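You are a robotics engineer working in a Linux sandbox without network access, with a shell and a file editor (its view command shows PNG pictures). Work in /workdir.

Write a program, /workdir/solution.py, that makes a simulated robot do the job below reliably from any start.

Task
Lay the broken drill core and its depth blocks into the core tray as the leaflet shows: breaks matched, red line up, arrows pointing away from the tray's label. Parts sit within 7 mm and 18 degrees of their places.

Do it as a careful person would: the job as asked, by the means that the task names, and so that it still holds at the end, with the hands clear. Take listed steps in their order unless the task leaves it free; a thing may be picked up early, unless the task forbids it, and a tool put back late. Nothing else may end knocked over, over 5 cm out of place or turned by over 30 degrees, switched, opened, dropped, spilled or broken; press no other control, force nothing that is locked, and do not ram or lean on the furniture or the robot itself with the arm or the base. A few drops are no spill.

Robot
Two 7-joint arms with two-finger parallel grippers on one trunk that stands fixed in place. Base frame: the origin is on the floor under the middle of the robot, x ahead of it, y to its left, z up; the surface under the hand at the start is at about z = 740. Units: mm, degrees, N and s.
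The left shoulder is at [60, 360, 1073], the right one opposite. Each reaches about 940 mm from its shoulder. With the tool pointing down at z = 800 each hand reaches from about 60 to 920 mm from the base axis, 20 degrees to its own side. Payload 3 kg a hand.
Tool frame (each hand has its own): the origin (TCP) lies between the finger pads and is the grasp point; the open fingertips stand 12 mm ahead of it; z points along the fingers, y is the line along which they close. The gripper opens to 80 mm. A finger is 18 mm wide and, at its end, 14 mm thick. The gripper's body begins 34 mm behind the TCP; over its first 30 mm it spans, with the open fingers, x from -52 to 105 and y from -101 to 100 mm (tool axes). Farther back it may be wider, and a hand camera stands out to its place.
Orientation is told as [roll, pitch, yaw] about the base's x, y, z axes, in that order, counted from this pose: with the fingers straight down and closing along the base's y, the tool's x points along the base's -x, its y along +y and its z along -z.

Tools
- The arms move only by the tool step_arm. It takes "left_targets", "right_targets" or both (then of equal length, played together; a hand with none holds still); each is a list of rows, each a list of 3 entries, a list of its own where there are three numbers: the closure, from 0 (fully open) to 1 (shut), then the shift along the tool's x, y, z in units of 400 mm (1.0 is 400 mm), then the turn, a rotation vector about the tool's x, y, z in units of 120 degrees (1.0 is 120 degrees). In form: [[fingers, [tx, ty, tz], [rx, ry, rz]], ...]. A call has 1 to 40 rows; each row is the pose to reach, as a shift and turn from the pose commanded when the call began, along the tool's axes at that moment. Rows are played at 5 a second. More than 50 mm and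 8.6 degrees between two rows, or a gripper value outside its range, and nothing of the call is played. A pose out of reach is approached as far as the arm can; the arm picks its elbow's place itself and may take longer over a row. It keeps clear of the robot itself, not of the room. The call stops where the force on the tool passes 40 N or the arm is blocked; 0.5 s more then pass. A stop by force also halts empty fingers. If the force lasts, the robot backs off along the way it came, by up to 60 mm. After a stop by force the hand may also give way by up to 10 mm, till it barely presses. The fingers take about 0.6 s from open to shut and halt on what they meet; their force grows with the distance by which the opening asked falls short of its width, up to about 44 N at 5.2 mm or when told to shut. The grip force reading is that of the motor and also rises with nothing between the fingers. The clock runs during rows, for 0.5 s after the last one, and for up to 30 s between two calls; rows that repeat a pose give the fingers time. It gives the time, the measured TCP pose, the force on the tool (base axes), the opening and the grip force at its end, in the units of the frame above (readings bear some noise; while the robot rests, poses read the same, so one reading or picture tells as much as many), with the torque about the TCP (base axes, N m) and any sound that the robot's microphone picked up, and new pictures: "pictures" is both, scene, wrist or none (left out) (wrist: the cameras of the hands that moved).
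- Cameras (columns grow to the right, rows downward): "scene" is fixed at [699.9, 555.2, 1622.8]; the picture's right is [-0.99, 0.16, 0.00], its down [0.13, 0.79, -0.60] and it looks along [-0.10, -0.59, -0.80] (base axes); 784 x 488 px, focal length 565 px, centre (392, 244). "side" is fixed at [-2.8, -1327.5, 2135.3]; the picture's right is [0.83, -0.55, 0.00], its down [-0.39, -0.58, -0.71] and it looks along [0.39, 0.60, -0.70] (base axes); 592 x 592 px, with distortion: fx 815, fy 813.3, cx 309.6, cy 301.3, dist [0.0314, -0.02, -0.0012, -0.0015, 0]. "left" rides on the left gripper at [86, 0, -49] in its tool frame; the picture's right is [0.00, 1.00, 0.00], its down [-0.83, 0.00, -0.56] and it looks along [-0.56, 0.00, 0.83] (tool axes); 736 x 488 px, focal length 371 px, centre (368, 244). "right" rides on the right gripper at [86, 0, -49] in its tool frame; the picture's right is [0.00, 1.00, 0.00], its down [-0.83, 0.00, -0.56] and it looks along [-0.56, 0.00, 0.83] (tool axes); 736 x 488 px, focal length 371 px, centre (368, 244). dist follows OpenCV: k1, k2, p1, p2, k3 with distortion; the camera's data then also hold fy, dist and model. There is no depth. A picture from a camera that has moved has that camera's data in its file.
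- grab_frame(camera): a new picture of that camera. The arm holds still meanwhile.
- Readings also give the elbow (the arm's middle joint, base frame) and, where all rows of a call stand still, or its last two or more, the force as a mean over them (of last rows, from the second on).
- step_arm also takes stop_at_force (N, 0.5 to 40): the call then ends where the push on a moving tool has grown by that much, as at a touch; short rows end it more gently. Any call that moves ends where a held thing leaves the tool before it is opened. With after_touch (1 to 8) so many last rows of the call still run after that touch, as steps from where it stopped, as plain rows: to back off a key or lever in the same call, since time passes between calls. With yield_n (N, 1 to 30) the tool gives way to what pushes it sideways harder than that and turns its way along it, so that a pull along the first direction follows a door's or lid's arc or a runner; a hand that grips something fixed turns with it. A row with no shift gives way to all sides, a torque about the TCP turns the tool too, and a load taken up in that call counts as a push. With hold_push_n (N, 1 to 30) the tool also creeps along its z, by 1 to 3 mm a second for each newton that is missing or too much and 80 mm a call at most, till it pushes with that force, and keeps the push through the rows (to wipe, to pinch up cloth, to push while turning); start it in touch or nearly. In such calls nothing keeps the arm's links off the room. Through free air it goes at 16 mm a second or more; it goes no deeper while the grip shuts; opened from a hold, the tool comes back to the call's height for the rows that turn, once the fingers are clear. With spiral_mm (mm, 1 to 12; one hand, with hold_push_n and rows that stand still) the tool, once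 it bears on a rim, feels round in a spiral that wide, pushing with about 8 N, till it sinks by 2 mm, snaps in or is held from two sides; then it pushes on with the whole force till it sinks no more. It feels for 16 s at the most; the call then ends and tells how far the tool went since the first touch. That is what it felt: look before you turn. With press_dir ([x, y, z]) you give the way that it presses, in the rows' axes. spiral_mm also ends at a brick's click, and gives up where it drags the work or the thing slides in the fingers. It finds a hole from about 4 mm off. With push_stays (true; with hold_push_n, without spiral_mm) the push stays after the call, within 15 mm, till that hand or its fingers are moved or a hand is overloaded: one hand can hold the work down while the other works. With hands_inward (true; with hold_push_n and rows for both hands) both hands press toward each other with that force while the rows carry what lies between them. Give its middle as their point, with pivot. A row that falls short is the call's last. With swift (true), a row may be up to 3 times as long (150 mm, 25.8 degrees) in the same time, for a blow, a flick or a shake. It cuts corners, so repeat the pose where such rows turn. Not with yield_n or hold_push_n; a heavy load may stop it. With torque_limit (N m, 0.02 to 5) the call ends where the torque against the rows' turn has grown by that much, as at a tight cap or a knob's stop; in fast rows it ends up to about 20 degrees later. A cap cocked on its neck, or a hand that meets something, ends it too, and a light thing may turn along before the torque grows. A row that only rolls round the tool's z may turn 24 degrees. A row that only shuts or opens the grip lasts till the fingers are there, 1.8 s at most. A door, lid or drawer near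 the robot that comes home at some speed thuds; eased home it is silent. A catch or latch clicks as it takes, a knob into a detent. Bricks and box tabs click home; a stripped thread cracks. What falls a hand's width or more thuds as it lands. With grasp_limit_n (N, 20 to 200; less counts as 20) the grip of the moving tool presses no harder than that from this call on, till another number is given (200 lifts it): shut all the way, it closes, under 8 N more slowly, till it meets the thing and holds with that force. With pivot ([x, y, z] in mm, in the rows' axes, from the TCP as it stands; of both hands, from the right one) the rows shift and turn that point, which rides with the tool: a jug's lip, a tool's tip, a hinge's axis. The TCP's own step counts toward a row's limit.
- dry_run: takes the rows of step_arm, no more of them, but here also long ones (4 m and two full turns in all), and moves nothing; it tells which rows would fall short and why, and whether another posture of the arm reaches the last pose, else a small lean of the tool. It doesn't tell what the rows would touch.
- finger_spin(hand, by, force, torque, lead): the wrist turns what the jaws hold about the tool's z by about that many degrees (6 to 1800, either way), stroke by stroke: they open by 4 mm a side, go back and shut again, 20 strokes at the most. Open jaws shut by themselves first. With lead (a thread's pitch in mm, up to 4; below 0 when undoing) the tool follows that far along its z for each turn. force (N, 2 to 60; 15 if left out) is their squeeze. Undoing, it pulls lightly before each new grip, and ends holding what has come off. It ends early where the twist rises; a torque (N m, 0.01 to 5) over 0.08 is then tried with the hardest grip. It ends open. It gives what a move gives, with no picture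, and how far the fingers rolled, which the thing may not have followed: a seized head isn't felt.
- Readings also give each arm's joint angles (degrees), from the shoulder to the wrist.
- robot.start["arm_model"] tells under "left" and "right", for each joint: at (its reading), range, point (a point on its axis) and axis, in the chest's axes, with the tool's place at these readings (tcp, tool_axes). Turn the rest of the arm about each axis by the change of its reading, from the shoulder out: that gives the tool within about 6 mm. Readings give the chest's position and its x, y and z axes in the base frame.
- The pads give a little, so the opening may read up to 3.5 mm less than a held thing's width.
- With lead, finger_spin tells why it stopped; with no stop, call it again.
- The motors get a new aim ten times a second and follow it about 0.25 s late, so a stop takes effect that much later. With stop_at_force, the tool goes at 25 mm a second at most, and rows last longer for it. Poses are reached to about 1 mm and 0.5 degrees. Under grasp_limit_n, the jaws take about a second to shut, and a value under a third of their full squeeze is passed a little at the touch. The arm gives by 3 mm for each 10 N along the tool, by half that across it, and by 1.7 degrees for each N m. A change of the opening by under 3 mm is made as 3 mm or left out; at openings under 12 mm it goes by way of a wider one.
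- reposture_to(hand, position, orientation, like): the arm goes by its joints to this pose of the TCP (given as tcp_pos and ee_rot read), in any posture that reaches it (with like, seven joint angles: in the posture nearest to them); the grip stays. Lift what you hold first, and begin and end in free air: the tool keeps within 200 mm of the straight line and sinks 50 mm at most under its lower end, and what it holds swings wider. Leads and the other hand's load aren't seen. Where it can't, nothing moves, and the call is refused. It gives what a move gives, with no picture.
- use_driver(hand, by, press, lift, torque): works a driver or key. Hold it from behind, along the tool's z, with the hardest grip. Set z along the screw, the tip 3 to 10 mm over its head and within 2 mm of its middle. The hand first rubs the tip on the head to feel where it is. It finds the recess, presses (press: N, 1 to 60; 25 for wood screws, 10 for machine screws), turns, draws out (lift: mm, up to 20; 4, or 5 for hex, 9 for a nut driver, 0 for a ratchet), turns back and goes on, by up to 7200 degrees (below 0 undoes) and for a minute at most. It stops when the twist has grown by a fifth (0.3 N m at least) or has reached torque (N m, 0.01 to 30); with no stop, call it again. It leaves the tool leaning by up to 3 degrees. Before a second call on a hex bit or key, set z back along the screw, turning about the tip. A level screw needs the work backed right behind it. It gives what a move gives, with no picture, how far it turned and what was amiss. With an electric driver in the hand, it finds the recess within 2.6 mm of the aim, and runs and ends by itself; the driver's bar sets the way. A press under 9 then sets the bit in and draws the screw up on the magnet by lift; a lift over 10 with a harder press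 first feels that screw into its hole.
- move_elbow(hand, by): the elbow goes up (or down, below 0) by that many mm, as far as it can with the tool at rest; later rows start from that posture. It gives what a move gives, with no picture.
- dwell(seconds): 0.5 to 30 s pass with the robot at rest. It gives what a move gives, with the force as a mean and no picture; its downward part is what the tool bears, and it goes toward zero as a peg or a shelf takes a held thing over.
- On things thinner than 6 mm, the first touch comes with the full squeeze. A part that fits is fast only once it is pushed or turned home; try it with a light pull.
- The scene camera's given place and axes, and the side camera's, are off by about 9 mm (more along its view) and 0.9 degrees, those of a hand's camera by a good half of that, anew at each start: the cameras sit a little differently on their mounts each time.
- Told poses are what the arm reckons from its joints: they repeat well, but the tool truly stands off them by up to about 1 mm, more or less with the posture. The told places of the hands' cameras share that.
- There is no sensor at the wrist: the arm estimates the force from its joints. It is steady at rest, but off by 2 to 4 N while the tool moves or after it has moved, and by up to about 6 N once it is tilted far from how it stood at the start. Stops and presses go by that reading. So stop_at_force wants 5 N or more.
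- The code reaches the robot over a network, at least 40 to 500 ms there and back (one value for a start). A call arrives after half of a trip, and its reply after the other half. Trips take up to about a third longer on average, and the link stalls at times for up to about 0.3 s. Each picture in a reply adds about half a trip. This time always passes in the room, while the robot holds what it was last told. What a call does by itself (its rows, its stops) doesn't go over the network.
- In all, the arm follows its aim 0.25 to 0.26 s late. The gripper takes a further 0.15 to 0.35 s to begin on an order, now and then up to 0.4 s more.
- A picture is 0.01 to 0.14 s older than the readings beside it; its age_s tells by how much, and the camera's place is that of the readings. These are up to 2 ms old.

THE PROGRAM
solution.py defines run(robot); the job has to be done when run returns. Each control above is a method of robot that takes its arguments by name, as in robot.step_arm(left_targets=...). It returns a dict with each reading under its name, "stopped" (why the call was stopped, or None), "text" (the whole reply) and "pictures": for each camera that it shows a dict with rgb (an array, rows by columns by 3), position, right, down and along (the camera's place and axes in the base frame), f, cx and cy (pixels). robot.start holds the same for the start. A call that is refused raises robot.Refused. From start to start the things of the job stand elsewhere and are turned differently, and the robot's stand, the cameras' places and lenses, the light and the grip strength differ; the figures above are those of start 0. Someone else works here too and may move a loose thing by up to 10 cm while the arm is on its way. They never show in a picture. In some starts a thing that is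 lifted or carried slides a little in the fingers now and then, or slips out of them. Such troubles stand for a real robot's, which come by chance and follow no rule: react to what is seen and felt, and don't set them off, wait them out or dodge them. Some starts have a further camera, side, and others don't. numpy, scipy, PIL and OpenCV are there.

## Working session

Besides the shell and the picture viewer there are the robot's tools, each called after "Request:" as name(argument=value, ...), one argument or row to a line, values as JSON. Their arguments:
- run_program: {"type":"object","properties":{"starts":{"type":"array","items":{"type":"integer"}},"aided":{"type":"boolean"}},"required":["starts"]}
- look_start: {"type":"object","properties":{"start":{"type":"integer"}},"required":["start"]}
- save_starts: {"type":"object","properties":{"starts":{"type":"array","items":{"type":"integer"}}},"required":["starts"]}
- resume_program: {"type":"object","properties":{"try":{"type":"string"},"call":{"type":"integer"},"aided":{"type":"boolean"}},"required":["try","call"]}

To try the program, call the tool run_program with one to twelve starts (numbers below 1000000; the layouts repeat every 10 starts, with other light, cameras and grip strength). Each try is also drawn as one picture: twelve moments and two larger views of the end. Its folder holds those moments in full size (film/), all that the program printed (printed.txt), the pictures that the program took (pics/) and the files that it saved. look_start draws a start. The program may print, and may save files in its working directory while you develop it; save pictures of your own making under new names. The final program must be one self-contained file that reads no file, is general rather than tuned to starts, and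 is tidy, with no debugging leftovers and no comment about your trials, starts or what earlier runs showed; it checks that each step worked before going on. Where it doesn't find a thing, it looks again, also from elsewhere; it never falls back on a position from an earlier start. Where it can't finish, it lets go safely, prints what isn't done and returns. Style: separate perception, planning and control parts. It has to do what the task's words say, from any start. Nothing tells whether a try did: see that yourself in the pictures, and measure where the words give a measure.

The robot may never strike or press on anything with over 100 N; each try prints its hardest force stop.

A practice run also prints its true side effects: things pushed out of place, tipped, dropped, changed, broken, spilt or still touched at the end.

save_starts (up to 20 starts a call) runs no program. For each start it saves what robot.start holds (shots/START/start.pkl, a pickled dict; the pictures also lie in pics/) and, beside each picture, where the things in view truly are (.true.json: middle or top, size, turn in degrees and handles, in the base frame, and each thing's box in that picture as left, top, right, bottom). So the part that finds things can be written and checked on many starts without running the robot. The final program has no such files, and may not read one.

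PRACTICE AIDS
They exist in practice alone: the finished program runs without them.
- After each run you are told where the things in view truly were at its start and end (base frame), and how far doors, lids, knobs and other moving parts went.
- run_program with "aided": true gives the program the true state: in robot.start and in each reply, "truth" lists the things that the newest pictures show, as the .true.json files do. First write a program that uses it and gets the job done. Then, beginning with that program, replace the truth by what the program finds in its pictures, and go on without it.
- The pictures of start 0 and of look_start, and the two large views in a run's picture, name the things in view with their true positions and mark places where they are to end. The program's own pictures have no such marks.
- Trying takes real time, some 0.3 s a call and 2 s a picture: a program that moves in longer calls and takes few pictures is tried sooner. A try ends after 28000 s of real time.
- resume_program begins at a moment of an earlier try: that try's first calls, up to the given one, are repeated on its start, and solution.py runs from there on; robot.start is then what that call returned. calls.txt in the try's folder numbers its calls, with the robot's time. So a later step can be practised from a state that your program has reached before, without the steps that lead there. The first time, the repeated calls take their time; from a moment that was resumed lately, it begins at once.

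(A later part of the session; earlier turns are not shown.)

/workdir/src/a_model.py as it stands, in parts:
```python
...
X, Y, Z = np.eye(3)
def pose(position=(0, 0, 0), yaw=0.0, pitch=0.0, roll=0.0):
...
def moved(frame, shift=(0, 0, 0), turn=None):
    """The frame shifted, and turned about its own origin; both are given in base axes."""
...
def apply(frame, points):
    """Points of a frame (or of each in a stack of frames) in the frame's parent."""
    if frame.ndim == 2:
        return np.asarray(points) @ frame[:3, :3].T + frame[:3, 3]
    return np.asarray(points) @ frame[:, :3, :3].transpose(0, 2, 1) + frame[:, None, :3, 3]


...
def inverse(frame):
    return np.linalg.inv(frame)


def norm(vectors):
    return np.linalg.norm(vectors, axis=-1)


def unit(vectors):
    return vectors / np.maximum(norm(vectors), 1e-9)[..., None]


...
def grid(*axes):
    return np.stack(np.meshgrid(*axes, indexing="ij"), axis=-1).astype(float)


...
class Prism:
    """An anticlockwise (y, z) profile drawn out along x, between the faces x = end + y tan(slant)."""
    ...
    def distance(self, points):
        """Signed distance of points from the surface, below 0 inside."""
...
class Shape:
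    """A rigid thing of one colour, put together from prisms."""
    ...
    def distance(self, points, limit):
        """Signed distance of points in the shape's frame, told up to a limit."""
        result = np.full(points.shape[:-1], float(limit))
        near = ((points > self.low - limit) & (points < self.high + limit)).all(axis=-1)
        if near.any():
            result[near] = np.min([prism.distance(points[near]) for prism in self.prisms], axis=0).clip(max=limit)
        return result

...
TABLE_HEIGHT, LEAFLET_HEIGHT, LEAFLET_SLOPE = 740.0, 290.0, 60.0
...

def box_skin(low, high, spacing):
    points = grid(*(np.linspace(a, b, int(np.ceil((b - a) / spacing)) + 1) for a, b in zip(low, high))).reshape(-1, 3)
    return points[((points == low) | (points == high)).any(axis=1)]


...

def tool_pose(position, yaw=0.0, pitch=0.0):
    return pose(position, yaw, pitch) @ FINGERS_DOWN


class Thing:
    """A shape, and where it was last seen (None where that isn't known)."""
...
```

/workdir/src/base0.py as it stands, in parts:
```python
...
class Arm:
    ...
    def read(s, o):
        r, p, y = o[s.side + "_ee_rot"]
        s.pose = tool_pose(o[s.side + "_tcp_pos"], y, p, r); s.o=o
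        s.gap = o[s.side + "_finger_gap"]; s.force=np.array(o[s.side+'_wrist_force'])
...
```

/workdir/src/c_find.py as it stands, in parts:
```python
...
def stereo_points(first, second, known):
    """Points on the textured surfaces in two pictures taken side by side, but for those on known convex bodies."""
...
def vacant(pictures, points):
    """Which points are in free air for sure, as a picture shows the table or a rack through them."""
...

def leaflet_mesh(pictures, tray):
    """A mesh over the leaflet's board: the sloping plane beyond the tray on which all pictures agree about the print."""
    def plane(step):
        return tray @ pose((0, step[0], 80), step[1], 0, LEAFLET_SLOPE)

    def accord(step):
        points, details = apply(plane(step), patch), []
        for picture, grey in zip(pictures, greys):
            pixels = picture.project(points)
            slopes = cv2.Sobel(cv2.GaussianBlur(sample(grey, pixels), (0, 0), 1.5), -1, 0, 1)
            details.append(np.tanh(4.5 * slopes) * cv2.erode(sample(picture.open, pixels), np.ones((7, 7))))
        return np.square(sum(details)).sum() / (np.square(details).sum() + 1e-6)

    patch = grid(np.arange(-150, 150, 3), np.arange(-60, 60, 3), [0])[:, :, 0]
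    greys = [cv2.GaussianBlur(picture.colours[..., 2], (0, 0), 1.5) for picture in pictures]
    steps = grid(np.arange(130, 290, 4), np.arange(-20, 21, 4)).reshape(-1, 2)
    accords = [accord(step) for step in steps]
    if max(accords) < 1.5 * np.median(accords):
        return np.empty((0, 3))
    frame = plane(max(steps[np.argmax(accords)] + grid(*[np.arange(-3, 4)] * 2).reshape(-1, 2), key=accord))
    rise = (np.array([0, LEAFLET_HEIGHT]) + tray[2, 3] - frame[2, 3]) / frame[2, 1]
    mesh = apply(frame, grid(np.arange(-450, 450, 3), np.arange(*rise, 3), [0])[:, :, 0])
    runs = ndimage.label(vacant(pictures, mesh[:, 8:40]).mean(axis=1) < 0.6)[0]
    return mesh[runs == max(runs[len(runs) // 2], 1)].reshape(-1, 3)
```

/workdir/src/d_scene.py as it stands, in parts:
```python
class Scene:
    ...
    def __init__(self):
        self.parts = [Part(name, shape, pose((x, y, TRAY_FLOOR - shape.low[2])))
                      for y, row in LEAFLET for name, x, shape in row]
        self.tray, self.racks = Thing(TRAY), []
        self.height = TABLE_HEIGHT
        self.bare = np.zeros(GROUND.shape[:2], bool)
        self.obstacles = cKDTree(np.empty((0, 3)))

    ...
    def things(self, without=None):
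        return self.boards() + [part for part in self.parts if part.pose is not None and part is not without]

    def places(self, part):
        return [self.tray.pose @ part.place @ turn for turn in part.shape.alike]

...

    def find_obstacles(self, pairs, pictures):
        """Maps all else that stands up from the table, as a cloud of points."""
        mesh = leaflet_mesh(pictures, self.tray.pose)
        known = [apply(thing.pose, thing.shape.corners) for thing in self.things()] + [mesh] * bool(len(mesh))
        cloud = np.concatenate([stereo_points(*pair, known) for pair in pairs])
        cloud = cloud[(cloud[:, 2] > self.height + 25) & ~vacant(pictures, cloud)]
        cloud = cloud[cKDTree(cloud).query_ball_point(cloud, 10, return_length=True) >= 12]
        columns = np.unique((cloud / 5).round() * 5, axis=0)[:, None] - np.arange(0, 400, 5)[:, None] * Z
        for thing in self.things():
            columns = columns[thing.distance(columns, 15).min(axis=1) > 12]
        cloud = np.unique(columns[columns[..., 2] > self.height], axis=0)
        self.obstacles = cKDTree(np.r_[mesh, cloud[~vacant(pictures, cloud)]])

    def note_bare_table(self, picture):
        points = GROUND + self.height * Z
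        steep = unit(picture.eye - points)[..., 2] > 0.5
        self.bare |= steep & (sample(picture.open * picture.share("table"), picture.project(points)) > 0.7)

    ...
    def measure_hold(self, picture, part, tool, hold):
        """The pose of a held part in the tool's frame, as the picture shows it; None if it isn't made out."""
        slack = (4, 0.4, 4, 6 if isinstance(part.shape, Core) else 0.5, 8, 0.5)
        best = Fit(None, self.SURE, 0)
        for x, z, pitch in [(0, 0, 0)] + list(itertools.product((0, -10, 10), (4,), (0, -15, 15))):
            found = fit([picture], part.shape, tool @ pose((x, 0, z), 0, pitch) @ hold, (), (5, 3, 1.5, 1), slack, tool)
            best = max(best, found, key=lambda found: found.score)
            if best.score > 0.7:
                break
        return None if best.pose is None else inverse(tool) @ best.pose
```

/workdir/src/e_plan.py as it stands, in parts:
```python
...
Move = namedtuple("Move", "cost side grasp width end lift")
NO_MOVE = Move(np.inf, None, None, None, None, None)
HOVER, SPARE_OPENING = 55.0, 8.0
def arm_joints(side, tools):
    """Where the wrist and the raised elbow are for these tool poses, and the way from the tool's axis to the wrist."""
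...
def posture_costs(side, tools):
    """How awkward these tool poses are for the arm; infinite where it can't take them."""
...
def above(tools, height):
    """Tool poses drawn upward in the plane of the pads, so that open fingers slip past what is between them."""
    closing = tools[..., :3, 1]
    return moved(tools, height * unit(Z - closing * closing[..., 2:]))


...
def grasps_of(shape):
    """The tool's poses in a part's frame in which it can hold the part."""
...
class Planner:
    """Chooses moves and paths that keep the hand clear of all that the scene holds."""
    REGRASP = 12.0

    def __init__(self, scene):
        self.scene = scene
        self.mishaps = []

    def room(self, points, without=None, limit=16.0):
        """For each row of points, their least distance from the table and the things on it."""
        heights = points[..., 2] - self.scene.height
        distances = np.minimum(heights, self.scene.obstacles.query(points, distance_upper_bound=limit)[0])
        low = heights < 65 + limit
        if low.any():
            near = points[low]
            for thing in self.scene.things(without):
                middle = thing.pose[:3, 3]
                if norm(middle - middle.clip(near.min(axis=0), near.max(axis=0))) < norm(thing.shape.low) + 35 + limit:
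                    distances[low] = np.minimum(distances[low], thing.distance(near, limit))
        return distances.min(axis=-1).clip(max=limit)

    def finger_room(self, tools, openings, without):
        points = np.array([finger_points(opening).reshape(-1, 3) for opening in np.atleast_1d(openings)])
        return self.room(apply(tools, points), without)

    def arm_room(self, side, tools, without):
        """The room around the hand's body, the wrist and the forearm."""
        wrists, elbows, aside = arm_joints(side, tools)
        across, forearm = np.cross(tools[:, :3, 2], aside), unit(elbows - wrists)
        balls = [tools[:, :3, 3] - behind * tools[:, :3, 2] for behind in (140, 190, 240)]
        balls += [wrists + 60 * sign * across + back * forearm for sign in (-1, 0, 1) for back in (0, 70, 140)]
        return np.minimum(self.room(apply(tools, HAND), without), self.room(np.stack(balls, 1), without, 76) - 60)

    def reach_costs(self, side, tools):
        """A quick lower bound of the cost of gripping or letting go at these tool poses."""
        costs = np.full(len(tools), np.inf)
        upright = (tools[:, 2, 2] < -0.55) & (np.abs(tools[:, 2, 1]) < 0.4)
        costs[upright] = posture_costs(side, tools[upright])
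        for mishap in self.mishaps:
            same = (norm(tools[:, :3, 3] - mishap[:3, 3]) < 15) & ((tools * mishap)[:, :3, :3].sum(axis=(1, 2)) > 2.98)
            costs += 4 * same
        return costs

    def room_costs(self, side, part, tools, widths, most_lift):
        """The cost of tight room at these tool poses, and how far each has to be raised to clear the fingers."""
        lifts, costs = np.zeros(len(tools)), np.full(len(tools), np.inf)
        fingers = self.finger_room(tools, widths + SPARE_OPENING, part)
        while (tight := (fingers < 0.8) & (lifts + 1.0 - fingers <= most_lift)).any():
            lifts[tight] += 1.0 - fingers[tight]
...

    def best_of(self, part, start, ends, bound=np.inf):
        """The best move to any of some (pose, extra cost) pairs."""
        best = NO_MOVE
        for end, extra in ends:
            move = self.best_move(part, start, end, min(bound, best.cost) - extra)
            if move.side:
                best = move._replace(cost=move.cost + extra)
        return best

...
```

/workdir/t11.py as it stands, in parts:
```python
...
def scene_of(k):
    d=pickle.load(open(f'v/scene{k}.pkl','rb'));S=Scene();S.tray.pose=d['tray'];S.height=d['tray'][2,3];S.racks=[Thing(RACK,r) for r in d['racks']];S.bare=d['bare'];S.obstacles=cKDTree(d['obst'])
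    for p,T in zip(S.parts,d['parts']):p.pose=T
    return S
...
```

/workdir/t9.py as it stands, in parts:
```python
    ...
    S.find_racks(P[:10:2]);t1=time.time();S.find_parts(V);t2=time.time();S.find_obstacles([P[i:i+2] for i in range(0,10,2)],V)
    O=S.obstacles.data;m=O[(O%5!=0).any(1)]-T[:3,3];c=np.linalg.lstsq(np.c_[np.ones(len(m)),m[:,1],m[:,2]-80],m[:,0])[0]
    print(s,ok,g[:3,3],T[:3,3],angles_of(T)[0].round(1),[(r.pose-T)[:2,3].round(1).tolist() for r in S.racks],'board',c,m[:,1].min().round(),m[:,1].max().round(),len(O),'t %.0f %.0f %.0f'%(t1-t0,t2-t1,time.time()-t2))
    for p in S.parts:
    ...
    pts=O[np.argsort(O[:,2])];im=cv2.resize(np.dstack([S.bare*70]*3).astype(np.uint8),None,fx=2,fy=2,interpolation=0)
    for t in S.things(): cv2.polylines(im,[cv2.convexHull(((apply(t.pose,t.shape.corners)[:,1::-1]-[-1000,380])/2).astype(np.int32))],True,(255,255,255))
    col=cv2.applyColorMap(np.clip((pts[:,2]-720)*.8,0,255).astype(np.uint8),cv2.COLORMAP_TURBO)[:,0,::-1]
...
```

View /workdir/v/a.png

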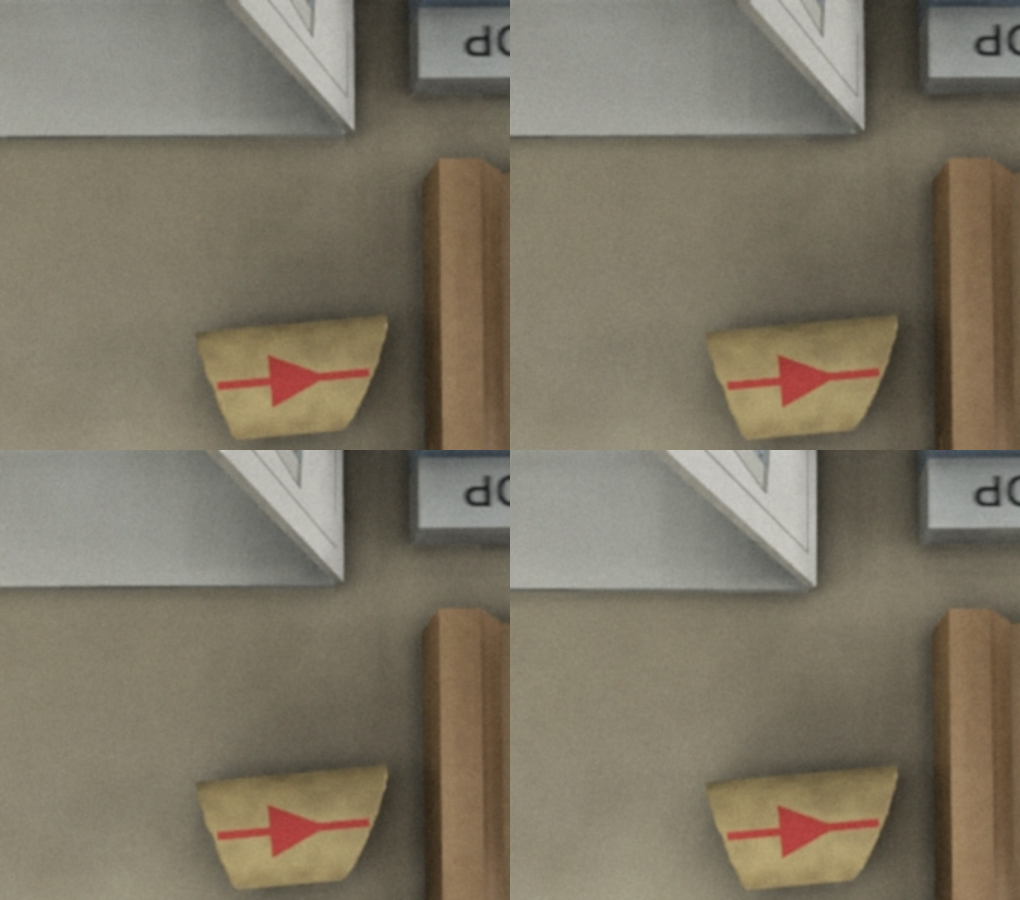

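```bash
cd /workdir; python - <<'E'
s=open('src/a_model.py').read()
i=s.index('def box_skin');j=s.index('def tool_pose')
s=s[:i]+'''def leaflet_stand(ends):
    """The room that a leaflet's sloping board and its stand take; y points away from the reader."""
    back = LEAFLET_HEIGHT / np.tan(np.radians(LEAFLET_SLOPE))
    return Shape("pale", Prism([(0, 0), (back, 0), (back, LEAFLET_HEIGHT)], ends))


def box_skin(low, high, spacing):
    points = grid(*(np.linspace(a, b, int(np.ceil((b - a) / spacing)) + 1) for a, b in zip(low, high))).reshape(-1, 3)
    return points[((points == low) | (points == high)).any(axis=1)]


# The robot. The boxes are given in the tool's frame, a finger's from its pad outward.
SIDES = {"left": 1, "right": -1}
SHOULDERS = {side: np.array([60.0, 360.0 * sign, 1073.0]) for side, sign in SIDES.items()}
UPPER_ARM, FOREARM, WRIST_BEHIND, WRIST_ASIDE = 326.6, 392.8, 207.0, 88.0
FINGERS_DOWN = np.diag([-1.0, 1.0, -1.0, 1.0])
WIDE_OPEN, PAD_AHEAD, PAD_HALF_WIDTH = 80.0, 12.0, 9.0
FINGER_BOXES = [((-9, 0, -7), (9, 14.5, 12), 5), ((-10, 4, -20), (10, 21, -12), 10), ((-11, 10, -34), (11, 27, -26), 11)]
BODY_BOXES = [((-21, -94, -45), (21, 94, -34), 12), ((-23, -101, -100), (23, 101, -45), 16),
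              ((-32, -45, -126), (32, 45, -50), 22), ((-53, -16, -85), (107, 16, -38), 16)]


class Hand:
    """Points on the hand's skin, spaced more or less widely."""

    def __init__(self, coarseness):
        self.finger, self.body = (np.concatenate([box_skin(low, high, coarseness * step) for low, high, step in boxes])
                                  for boxes in (FINGER_BOXES, BODY_BOXES))

    def fingers(self, openings):
        finger = self.finger + np.multiply.outer(openings, Y[None] / 2)
        return np.concatenate([finger, finger * [1, -1, 1]], axis=-2)


HAND, HAND_CORNERS = Hand(1), Hand(100)


'''+s[j:]
open('src/a_model.py','w').write(s)

s=open('src/c_find.py').read()
s=s.replace('''def leaflet_mesh(pictures, tray):
    """A mesh over the leaflet's board: the sloping plane beyond the tray on which all pictures agree about the print."""''','''def find_leaflet(pictures, tray):
    """The leaflet's stand: the sloping plane beyond the tray on which all pictures agree about the print; or None."""''')
s=s.replace('''        return np.empty((0, 3))
    frame = plane(''','''        return None
    frame = plane(''')
i=s.index('    rise = (np.array([0, LEAFLET_HEIGHT])')
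s=s[:i]+'''    frame = frame @ pose((0, (tray[2, 3] - frame[2, 3]) / frame[2, 1], 0))
    along = np.arange(-450, 450, 2)
    runs = ndimage.label(vacant(pictures, apply(frame, grid(along, np.arange(24, 120, 3), [0]))).mean((1, 2)) < 0.6)[0]
    along = along[runs == runs[len(runs) // 2]]
    return Thing(leaflet_stand(along[[0, -1]]), frame @ pose(roll=-LEAFLET_SLOPE))
'''
open('src/c_find.py','w').write(s)

s=open('src/d_scene.py').read()
i=s.index('    def find_obstacles');j=s.index('    def note_bare_table')
s=s[:i]+'''    def find_obstacles(self, pairs, pictures):
        """Finds the leaflet, and maps all else that stands up from the table as a cloud of points."""
        self.leaflet = find_leaflet(pictures, self.tray.pose)
        known = [apply(thing.pose, thing.shape.corners) for thing in self.solids()]
        cloud = np.concatenate([stereo_points(*pair, known) for pair in pairs])
        cloud = cloud[(cloud[:, 2] > self.height + 25) & ~vacant(pictures, cloud)]
        for thing in self.solids():
            cloud = cloud[thing.distance(cloud, 30) > 25]
        cloud = cloud[cKDTree(cloud).query_ball_point(cloud, 10, return_length=True) >= 10]
        self.clutter = cKDTree(np.unique((cloud / 4).round() * 4, axis=0))

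'''+s[j:]
s=s.replace("self.obstacles = cKDTree(np.empty((0, 3)))","self.leaflet, self.clutter = None, cKDTree(np.empty((0, 3)))")
s=s.replace('''    def places(self''','''    def solids(self, without=None):
        return self.things(without) + ([self.leaflet] if self.leaflet else [])

    def places(self''')
open('src/d_scene.py','w').write(s)

s=open('src/e_plan.py').read()
i=s.index('    def room(self');j=s.index('    def best_of')
s=s[:i]+'''    def room(self, points, without=None, limit=16.0):
        """For each row of points, their least distance from the table and from all that is on it."""
        columns = np.ascontiguousarray(np.moveaxis(points, -1, 0))
        lows, highs = columns.min(axis=2).T - limit, columns.max(axis=2).T + limit
        room = np.minimum(lows[:, 2] - self.scene.height, 0) + limit
        for thing in self.scene.solids(without):
            corners = apply(thing.pose, thing.shape.corners)
            near = ((lows < corners.max(axis=0)) & (highs > corners.min(axis=0))).all(axis=1)
            if near.any():
                room[near] = np.minimum(room[near], thing.distance(points[near], limit).min(axis=1))
        near = self.scene.clutter.query((lows + highs) / 2, distance_upper_bound=400)[0] < norm(highs - lows) / 2
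        distances = self.scene.clutter.query(points[near], distance_upper_bound=limit + self.CLUTTER_RADIUS)[0]
        room[near] = np.minimum(room[near], distances.min(axis=1) - self.CLUTTER_RADIUS)
        return room

    def finger_room(self, tools, openings, without=None, hand=HAND):
        return self.room(apply(tools, hand.fingers(openings)), without)

    def arm_room(self, side, tools, without=None, hand=HAND):
        """The room around the hand's body, the wrist and the forearm."""
        wrists, elbows, aside = arm_joints(side, tools)
        across, forearm = np.cross(tools[:, :3, 2], aside), unit(elbows - wrists)
        balls = [tools[:, :3, 3] - behind * tools[:, :3, 2] for behind in (140, 190, 240)]
        balls += [wrists + 50 * sign * across + back * forearm for sign in (-1, 0, 1) for back in (0, 70, 140)]
        return np.minimum(self.room(apply(tools, hand.body), without), self.room(np.stack(balls, 1), without, 71) - 55)

    def reach_costs(self, side, tools):
        """The cost of gripping or letting go at these tool poses, were there room all round."""
        costs = np.full(len(tools), np.inf)
        upright = (tools[:, 2, 2] < -0.55) & (np.abs(tools[:, 2, 1]) < 0.4)
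        costs[upright] = posture_costs(side, tools[upright])
        for mishap in self.mishaps:
            same = (norm(tools[:, :3, 3] - mishap[:3, 3]) < 15) & ((tools * mishap)[:, :3, :3].sum(axis=(1, 2)) > 2.98)
            costs += 4 * same
        return costs

    def room_costs(self, side, part, tools, widths, most_lift, hand=HAND):
        """The cost of tight room at these tool poses, and how far each has to be raised to clear the fingers."""
        lifts, costs, openings = np.zeros(len(tools)), np.full(len(tools), np.inf), widths + SPARE_OPENING
        fingers = self.finger_room(tools, openings, part, hand)
        while (tight := (fingers < 0.8) & (lifts + 1.0 - fingers <= most_lift)).any():
            lifts[tight] += 1.0 - fingers[tight]
            fingers[tight] = self.finger_room(moved(tools[tight], lifts[tight, None] * Z), openings[tight], part, hand)
        clear = fingers >= 0.8
        if clear.any():
            tools = moved(tools[clear], lifts[clear, None] * Z)
            approach = np.concatenate([above(tools, height) for height in (0, HOVER / 2, HOVER)])
            body = self.arm_room(side, approach, part, hand).reshape(3, -1).min(axis=0)
            costs[clear] = np.where(body > 2, 5 * np.exp(-body / 3) + (lifts[clear] / 2.5) ** 2, np.inf)
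        return costs, lifts

    def best_move(self, part, start, end, bound=np.inf):
        """The best way to take a part from one pose to another in a single hold.

        The cheapest grasps are checked first with the hand's corners, and then with its whole skin.
        """
        grasps, best = grasps_of(part.shape), NO_MOVE._replace(cost=bound)
        picks, puts = start @ grasps.tools, end @ grasps.tools
        for side in SIDES:
            floor = grasps.costs + self.reach_costs(side, picks) + self.reach_costs(side, puts)
            costs, lifts, checks = floor.copy(), np.zeros(len(floor)), np.zeros(len(floor), int)
            while costs[first := costs.argmin()] < best.cost:
                if checks[first] == 2:
                    best = Move(costs[first], side, grasps.tools[first], grasps.widths[first], end, lifts[first])
                    break
                hand, count = ((HAND_CORNERS, 100), (HAND, 6))[checks[first]]
                due = np.flatnonzero((checks == checks[first]) & (costs < best.cost))
                due = due[np.argsort(costs[due])[:count]]
                checks[due] += 1
                costs[due] = floor[due] + self.room_costs(side, part, picks[due], grasps.widths[due], 0, hand)[0]
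                due = due[costs[due] < best.cost]
                more, lifts[due] = self.room_costs(side, part, puts[due], grasps.widths[due], 6, hand)
                costs[due] += more
        return best if best.side else NO_MOVE

'''+s[j:]
s=s.replace("    REGRASP = 12.0\n","    REGRASP, CLUTTER_RADIUS = 12.0, 10.0\n")
open('src/e_plan.py','w').write(s)

s=open('t9.py').read()
s=s.replace("O=S.obstacles.data;m=O[(O%5!=0).any(1)]-T[:3,3];c=np.linalg.lstsq(np.c_[np.ones(len(m)),m[:,1],m[:,2]-80],m[:,0])[0]","O=S.clutter.data;L=S.leaflet")
s=s.replace("c,m[:,1].min().round(),m[:,1].max().round()","(inverse(T)@L.pose)[:3,3],L.shape.prisms[0].ends").replace("obst=O","obst=O,leaflet=(L.shape.prisms[0].ends,L.pose)").replace("in S.things():","in S.solids():")
open('t9.py','w').write(s)
s=open('t11.py').read()
s=s.replace("S.obstacles=cKDTree(d['obst'])","S.clutter=cKDTree(d['obst']);S.leaflet=Thing(leaflet_stand(d['leaflet'][0]),d['leaflet'][1])")
open('t11.py','w').write(s)
E
(timeout 500 python -u t9.py 0 > o0.txt 2>&1 & timeout 500 python -u t9.py 1 > o1.txt 2>&1; wait); cat o0.txt o1.txt | cut -c 90-
(timeout 200 python -u t11.py 2 9 5 > o0.txt 2>&1 & timeout 200 python -u t11.py 7 1 3 6 > o1.txt 2>&1; wait); cat o0.txt o1.txt
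```

```text
rd [ -0.   109.77  -0.07] [-202.  224.] 4001 t 8 21 4
3]] board [  0.   108.77  -0.08] [-202.  222.] 1331 t 8 20 4

.7]] board [  0.   108.81  -0.01] [-202.  222.] 1669 t 8 22 4

oard [  0.   108.79  -0.05] [-202.  224.] 2277 t 8 22 4

9]] board [ -0.   108.8   -0.01] [-202.  222.] 1616 t 8 22 4
.4]] board [  0.   108.78  -0.05] [-202.  222.] 3249 t 8 21 4
.8]] board [ -0.   108.78  -0.06] [-202.  224.] 1946 t 8 22 4
layout 2
  short laterite piece r  14.8 (658,-593) tilt 33 lean -13 -> goal tilt 31 lean -9 lift 5.5 roll -4  22 z829  1.0s 0.1s
  short sandstone piec l  20.6 (853,179) tilt 17 lean 14 -> (532,-136,180) tilt 17 lean 14 lift 0.0 roll 0  16 z823  6.8s 0.0s
  long sandstone piece r   5.9 (700,-473) tilt 0 lean 0 -> goal tilt 5 lean -5 lift 2.6 roll 5  9 z829  1.4s 0.0s
  NO MOVE short limestone piece [851.24 366.03 759.56] 1s
layout 9
  yellow depth block   r   4.4 (543,-304) tilt 30 lean -0 -> goal tilt 30 lean 0 lift 0.0 roll 0  19 z844  0.1s 0.0s
  short laterite piece r  18.4 (632,-296) tilt 0 lean 0 -> (532,-248,180) tilt 0 lean 0 lift 0.0 roll 0  13 z828  5.8s 0.0s
  short sandstone piec r  11.2 (632,193) tilt 0 lean 0 -> goal tilt 5 lean 5 lift 2.6 roll 5  26 z829  0.1s 0.0s
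  long sandstone piece r   5.9 (700,-423) tilt 0 lean 0 -> goal tilt 5 lean -5 lift 2.6 roll 5  9 z829  0.4s 0.0s
  NO MOVE short marl piece [ 952.09 -344.66  758.84] 0s
  NO MOVE long basalt piece [922.06 273.1  758.84] 0s
layout 5
  long laterite piece  l  24.5 (897,81) tilt 35 lean 18 -> (556,-272,0) tilt 35 lean 18 lift 0.0 roll 0  17 z823  5.8s 0.0s
  long sandstone piece r   5.9 (700,-624) tilt 0 lean 0 -> goal tilt 5 lean -5 lift 2.6 roll 5  9 z829  0.5s 0.0s
  NO MOVE short marl piece [ 890.44 -638.64  758.73] 0s
  short limestone piec l  19.0 (902,194) tilt 27 lean -18 -> (556,-272,0) tilt 27 lean -18 lift 0.0 roll 0  22 z843  1.0s 0.0s
  long basalt piece    r  12.7 (570,161) tilt 9 lean 9 -> goal tilt 9 lean -9 lift 3.5 roll 5  25 z848  0.2s 0.0s
  short granite piece  r   4.4 (655,252) tilt 20 lean -0 -> goal tilt 20 lean -0 lift 2.2 roll 0  21 z848  0.1s 0.0s
layout 7
  long laterite piece  r   6.1 (547,293) tilt 13 lean -9 -> goal tilt 13 lean -9 lift 3.5 roll 0  17 z829  0.9s 0.0s
  short marl piece     r   7.2 (877,-533) tilt 22 lean -9 -> goal tilt 20 lean -5 lift 2.6 roll -4  18 z828  0.6s 0.0s
  short limestone piec l  14.9 (857,327) tilt 9 lean -9 -> (568,-200,0) tilt 9 lean -9 lift 0.0 roll 0  22 z836  6.4s 0.0s
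  short granite piece  l   4.7 (767,243) tilt 10 lean 0 -> goal tilt 10 lean 0 lift 2.2 roll 0  26 z830  0.6s 0.0s
layout 1
  short laterite piece r  20.9 (682,-296) tilt 0 lean 0 -> (604,-168,180) tilt 0 lean 0 lift 0.0 roll 0  13 z828  4.7s 0.0s
  short laterite piece l   6.4 (604,-168) tilt 13 lean 9 -> goal tilt 13 lean 9 lift 3.5 roll 0  14 z829  0.1s 0.1s
  long laterite piece  l  25.8 (904,195) tilt 30 lean 0 -> (588,180,180) tilt 30 lean 0 lift 0.0 roll 0  13 z839  6.2s 0.0s
  long laterite piece  r   7.5 (588,180) tilt 13 lean -9 -> goal tilt 13 lean -9 lift 3.5 roll 0  14 z829  0.2s 0.0s
  short sandstone piec l  26.9 (919,296) tilt 25 lean 22 -> (604,-168,0) tilt 25 lean 22 lift 0.0 roll 0  19 z823  2.6s 0.0s
  short sandstone piec r   4.9 (604,-168) tilt 9 lean -9 -> goal tilt 9 lean -9 lift 3.5 roll 0  13 z828  0.1s 0.0s
  short limestone piec r   5.9 (606,263) tilt 13 lean -9 -> goal tilt 11 lean -5 lift 2.6 roll -4  16 z827  0.1s 0.0s
  NO MOVE short basalt piece [ 925.28 -368.48  758.4 ] 0s
  short granite piece  l   6.1 (686,434) tilt 11 lean -4 -> goal tilt 11 lean -4 lift 2.6 roll 0  18 z827  0.2s 0.0s
layout 3
  NO MOVE short laterite piece [ 908.97 -543.84  758.05] 0s
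  long laterite piece  l  21.3 (748,338) tilt 22 lean 9 -> (592,48,0) tilt 22 lean 9 lift 0.0 roll 0  24 z842  7.4s 0.0s
  long sandstone piece r   6.5 (750,-524) tilt 0 lean 0 -> goal tilt 5 lean 5 lift 2.6 roll 5  9 z828  0.3s 0.0s
  long marl piece      l   4.7 (681,225) tilt 20 lean 0 -> goal tilt 20 lean 0 lift 0.0 roll 0  11 z830  0.1s 0.0s
  short granite piece  l  24.3 (916,206) tilt 25 lean 22 -> (592,36,180) tilt 25 lean 22 lift 0.0 roll 0  16 z823  1.2s 0.0s
layout 6
  short laterite piece r  21.3 (893,-458) tilt 17 lean -14 -> (576,-224,180) tilt 17 lean -14 lift 0.0 roll 0  22 z841  5.4s 0.0s
  long laterite piece  l  17.2 (643,341) tilt 31 lean -9 -> goal tilt 31 lean -9 lift 5.5 roll 0  46 z848  2.4s 0.1s
  long sandstone piece r   6.2 (700,-524) tilt 0 lean 0 -> goal tilt 5 lean -5 lift 2.6 roll 5  9 z828  0.5s 0.0s
```

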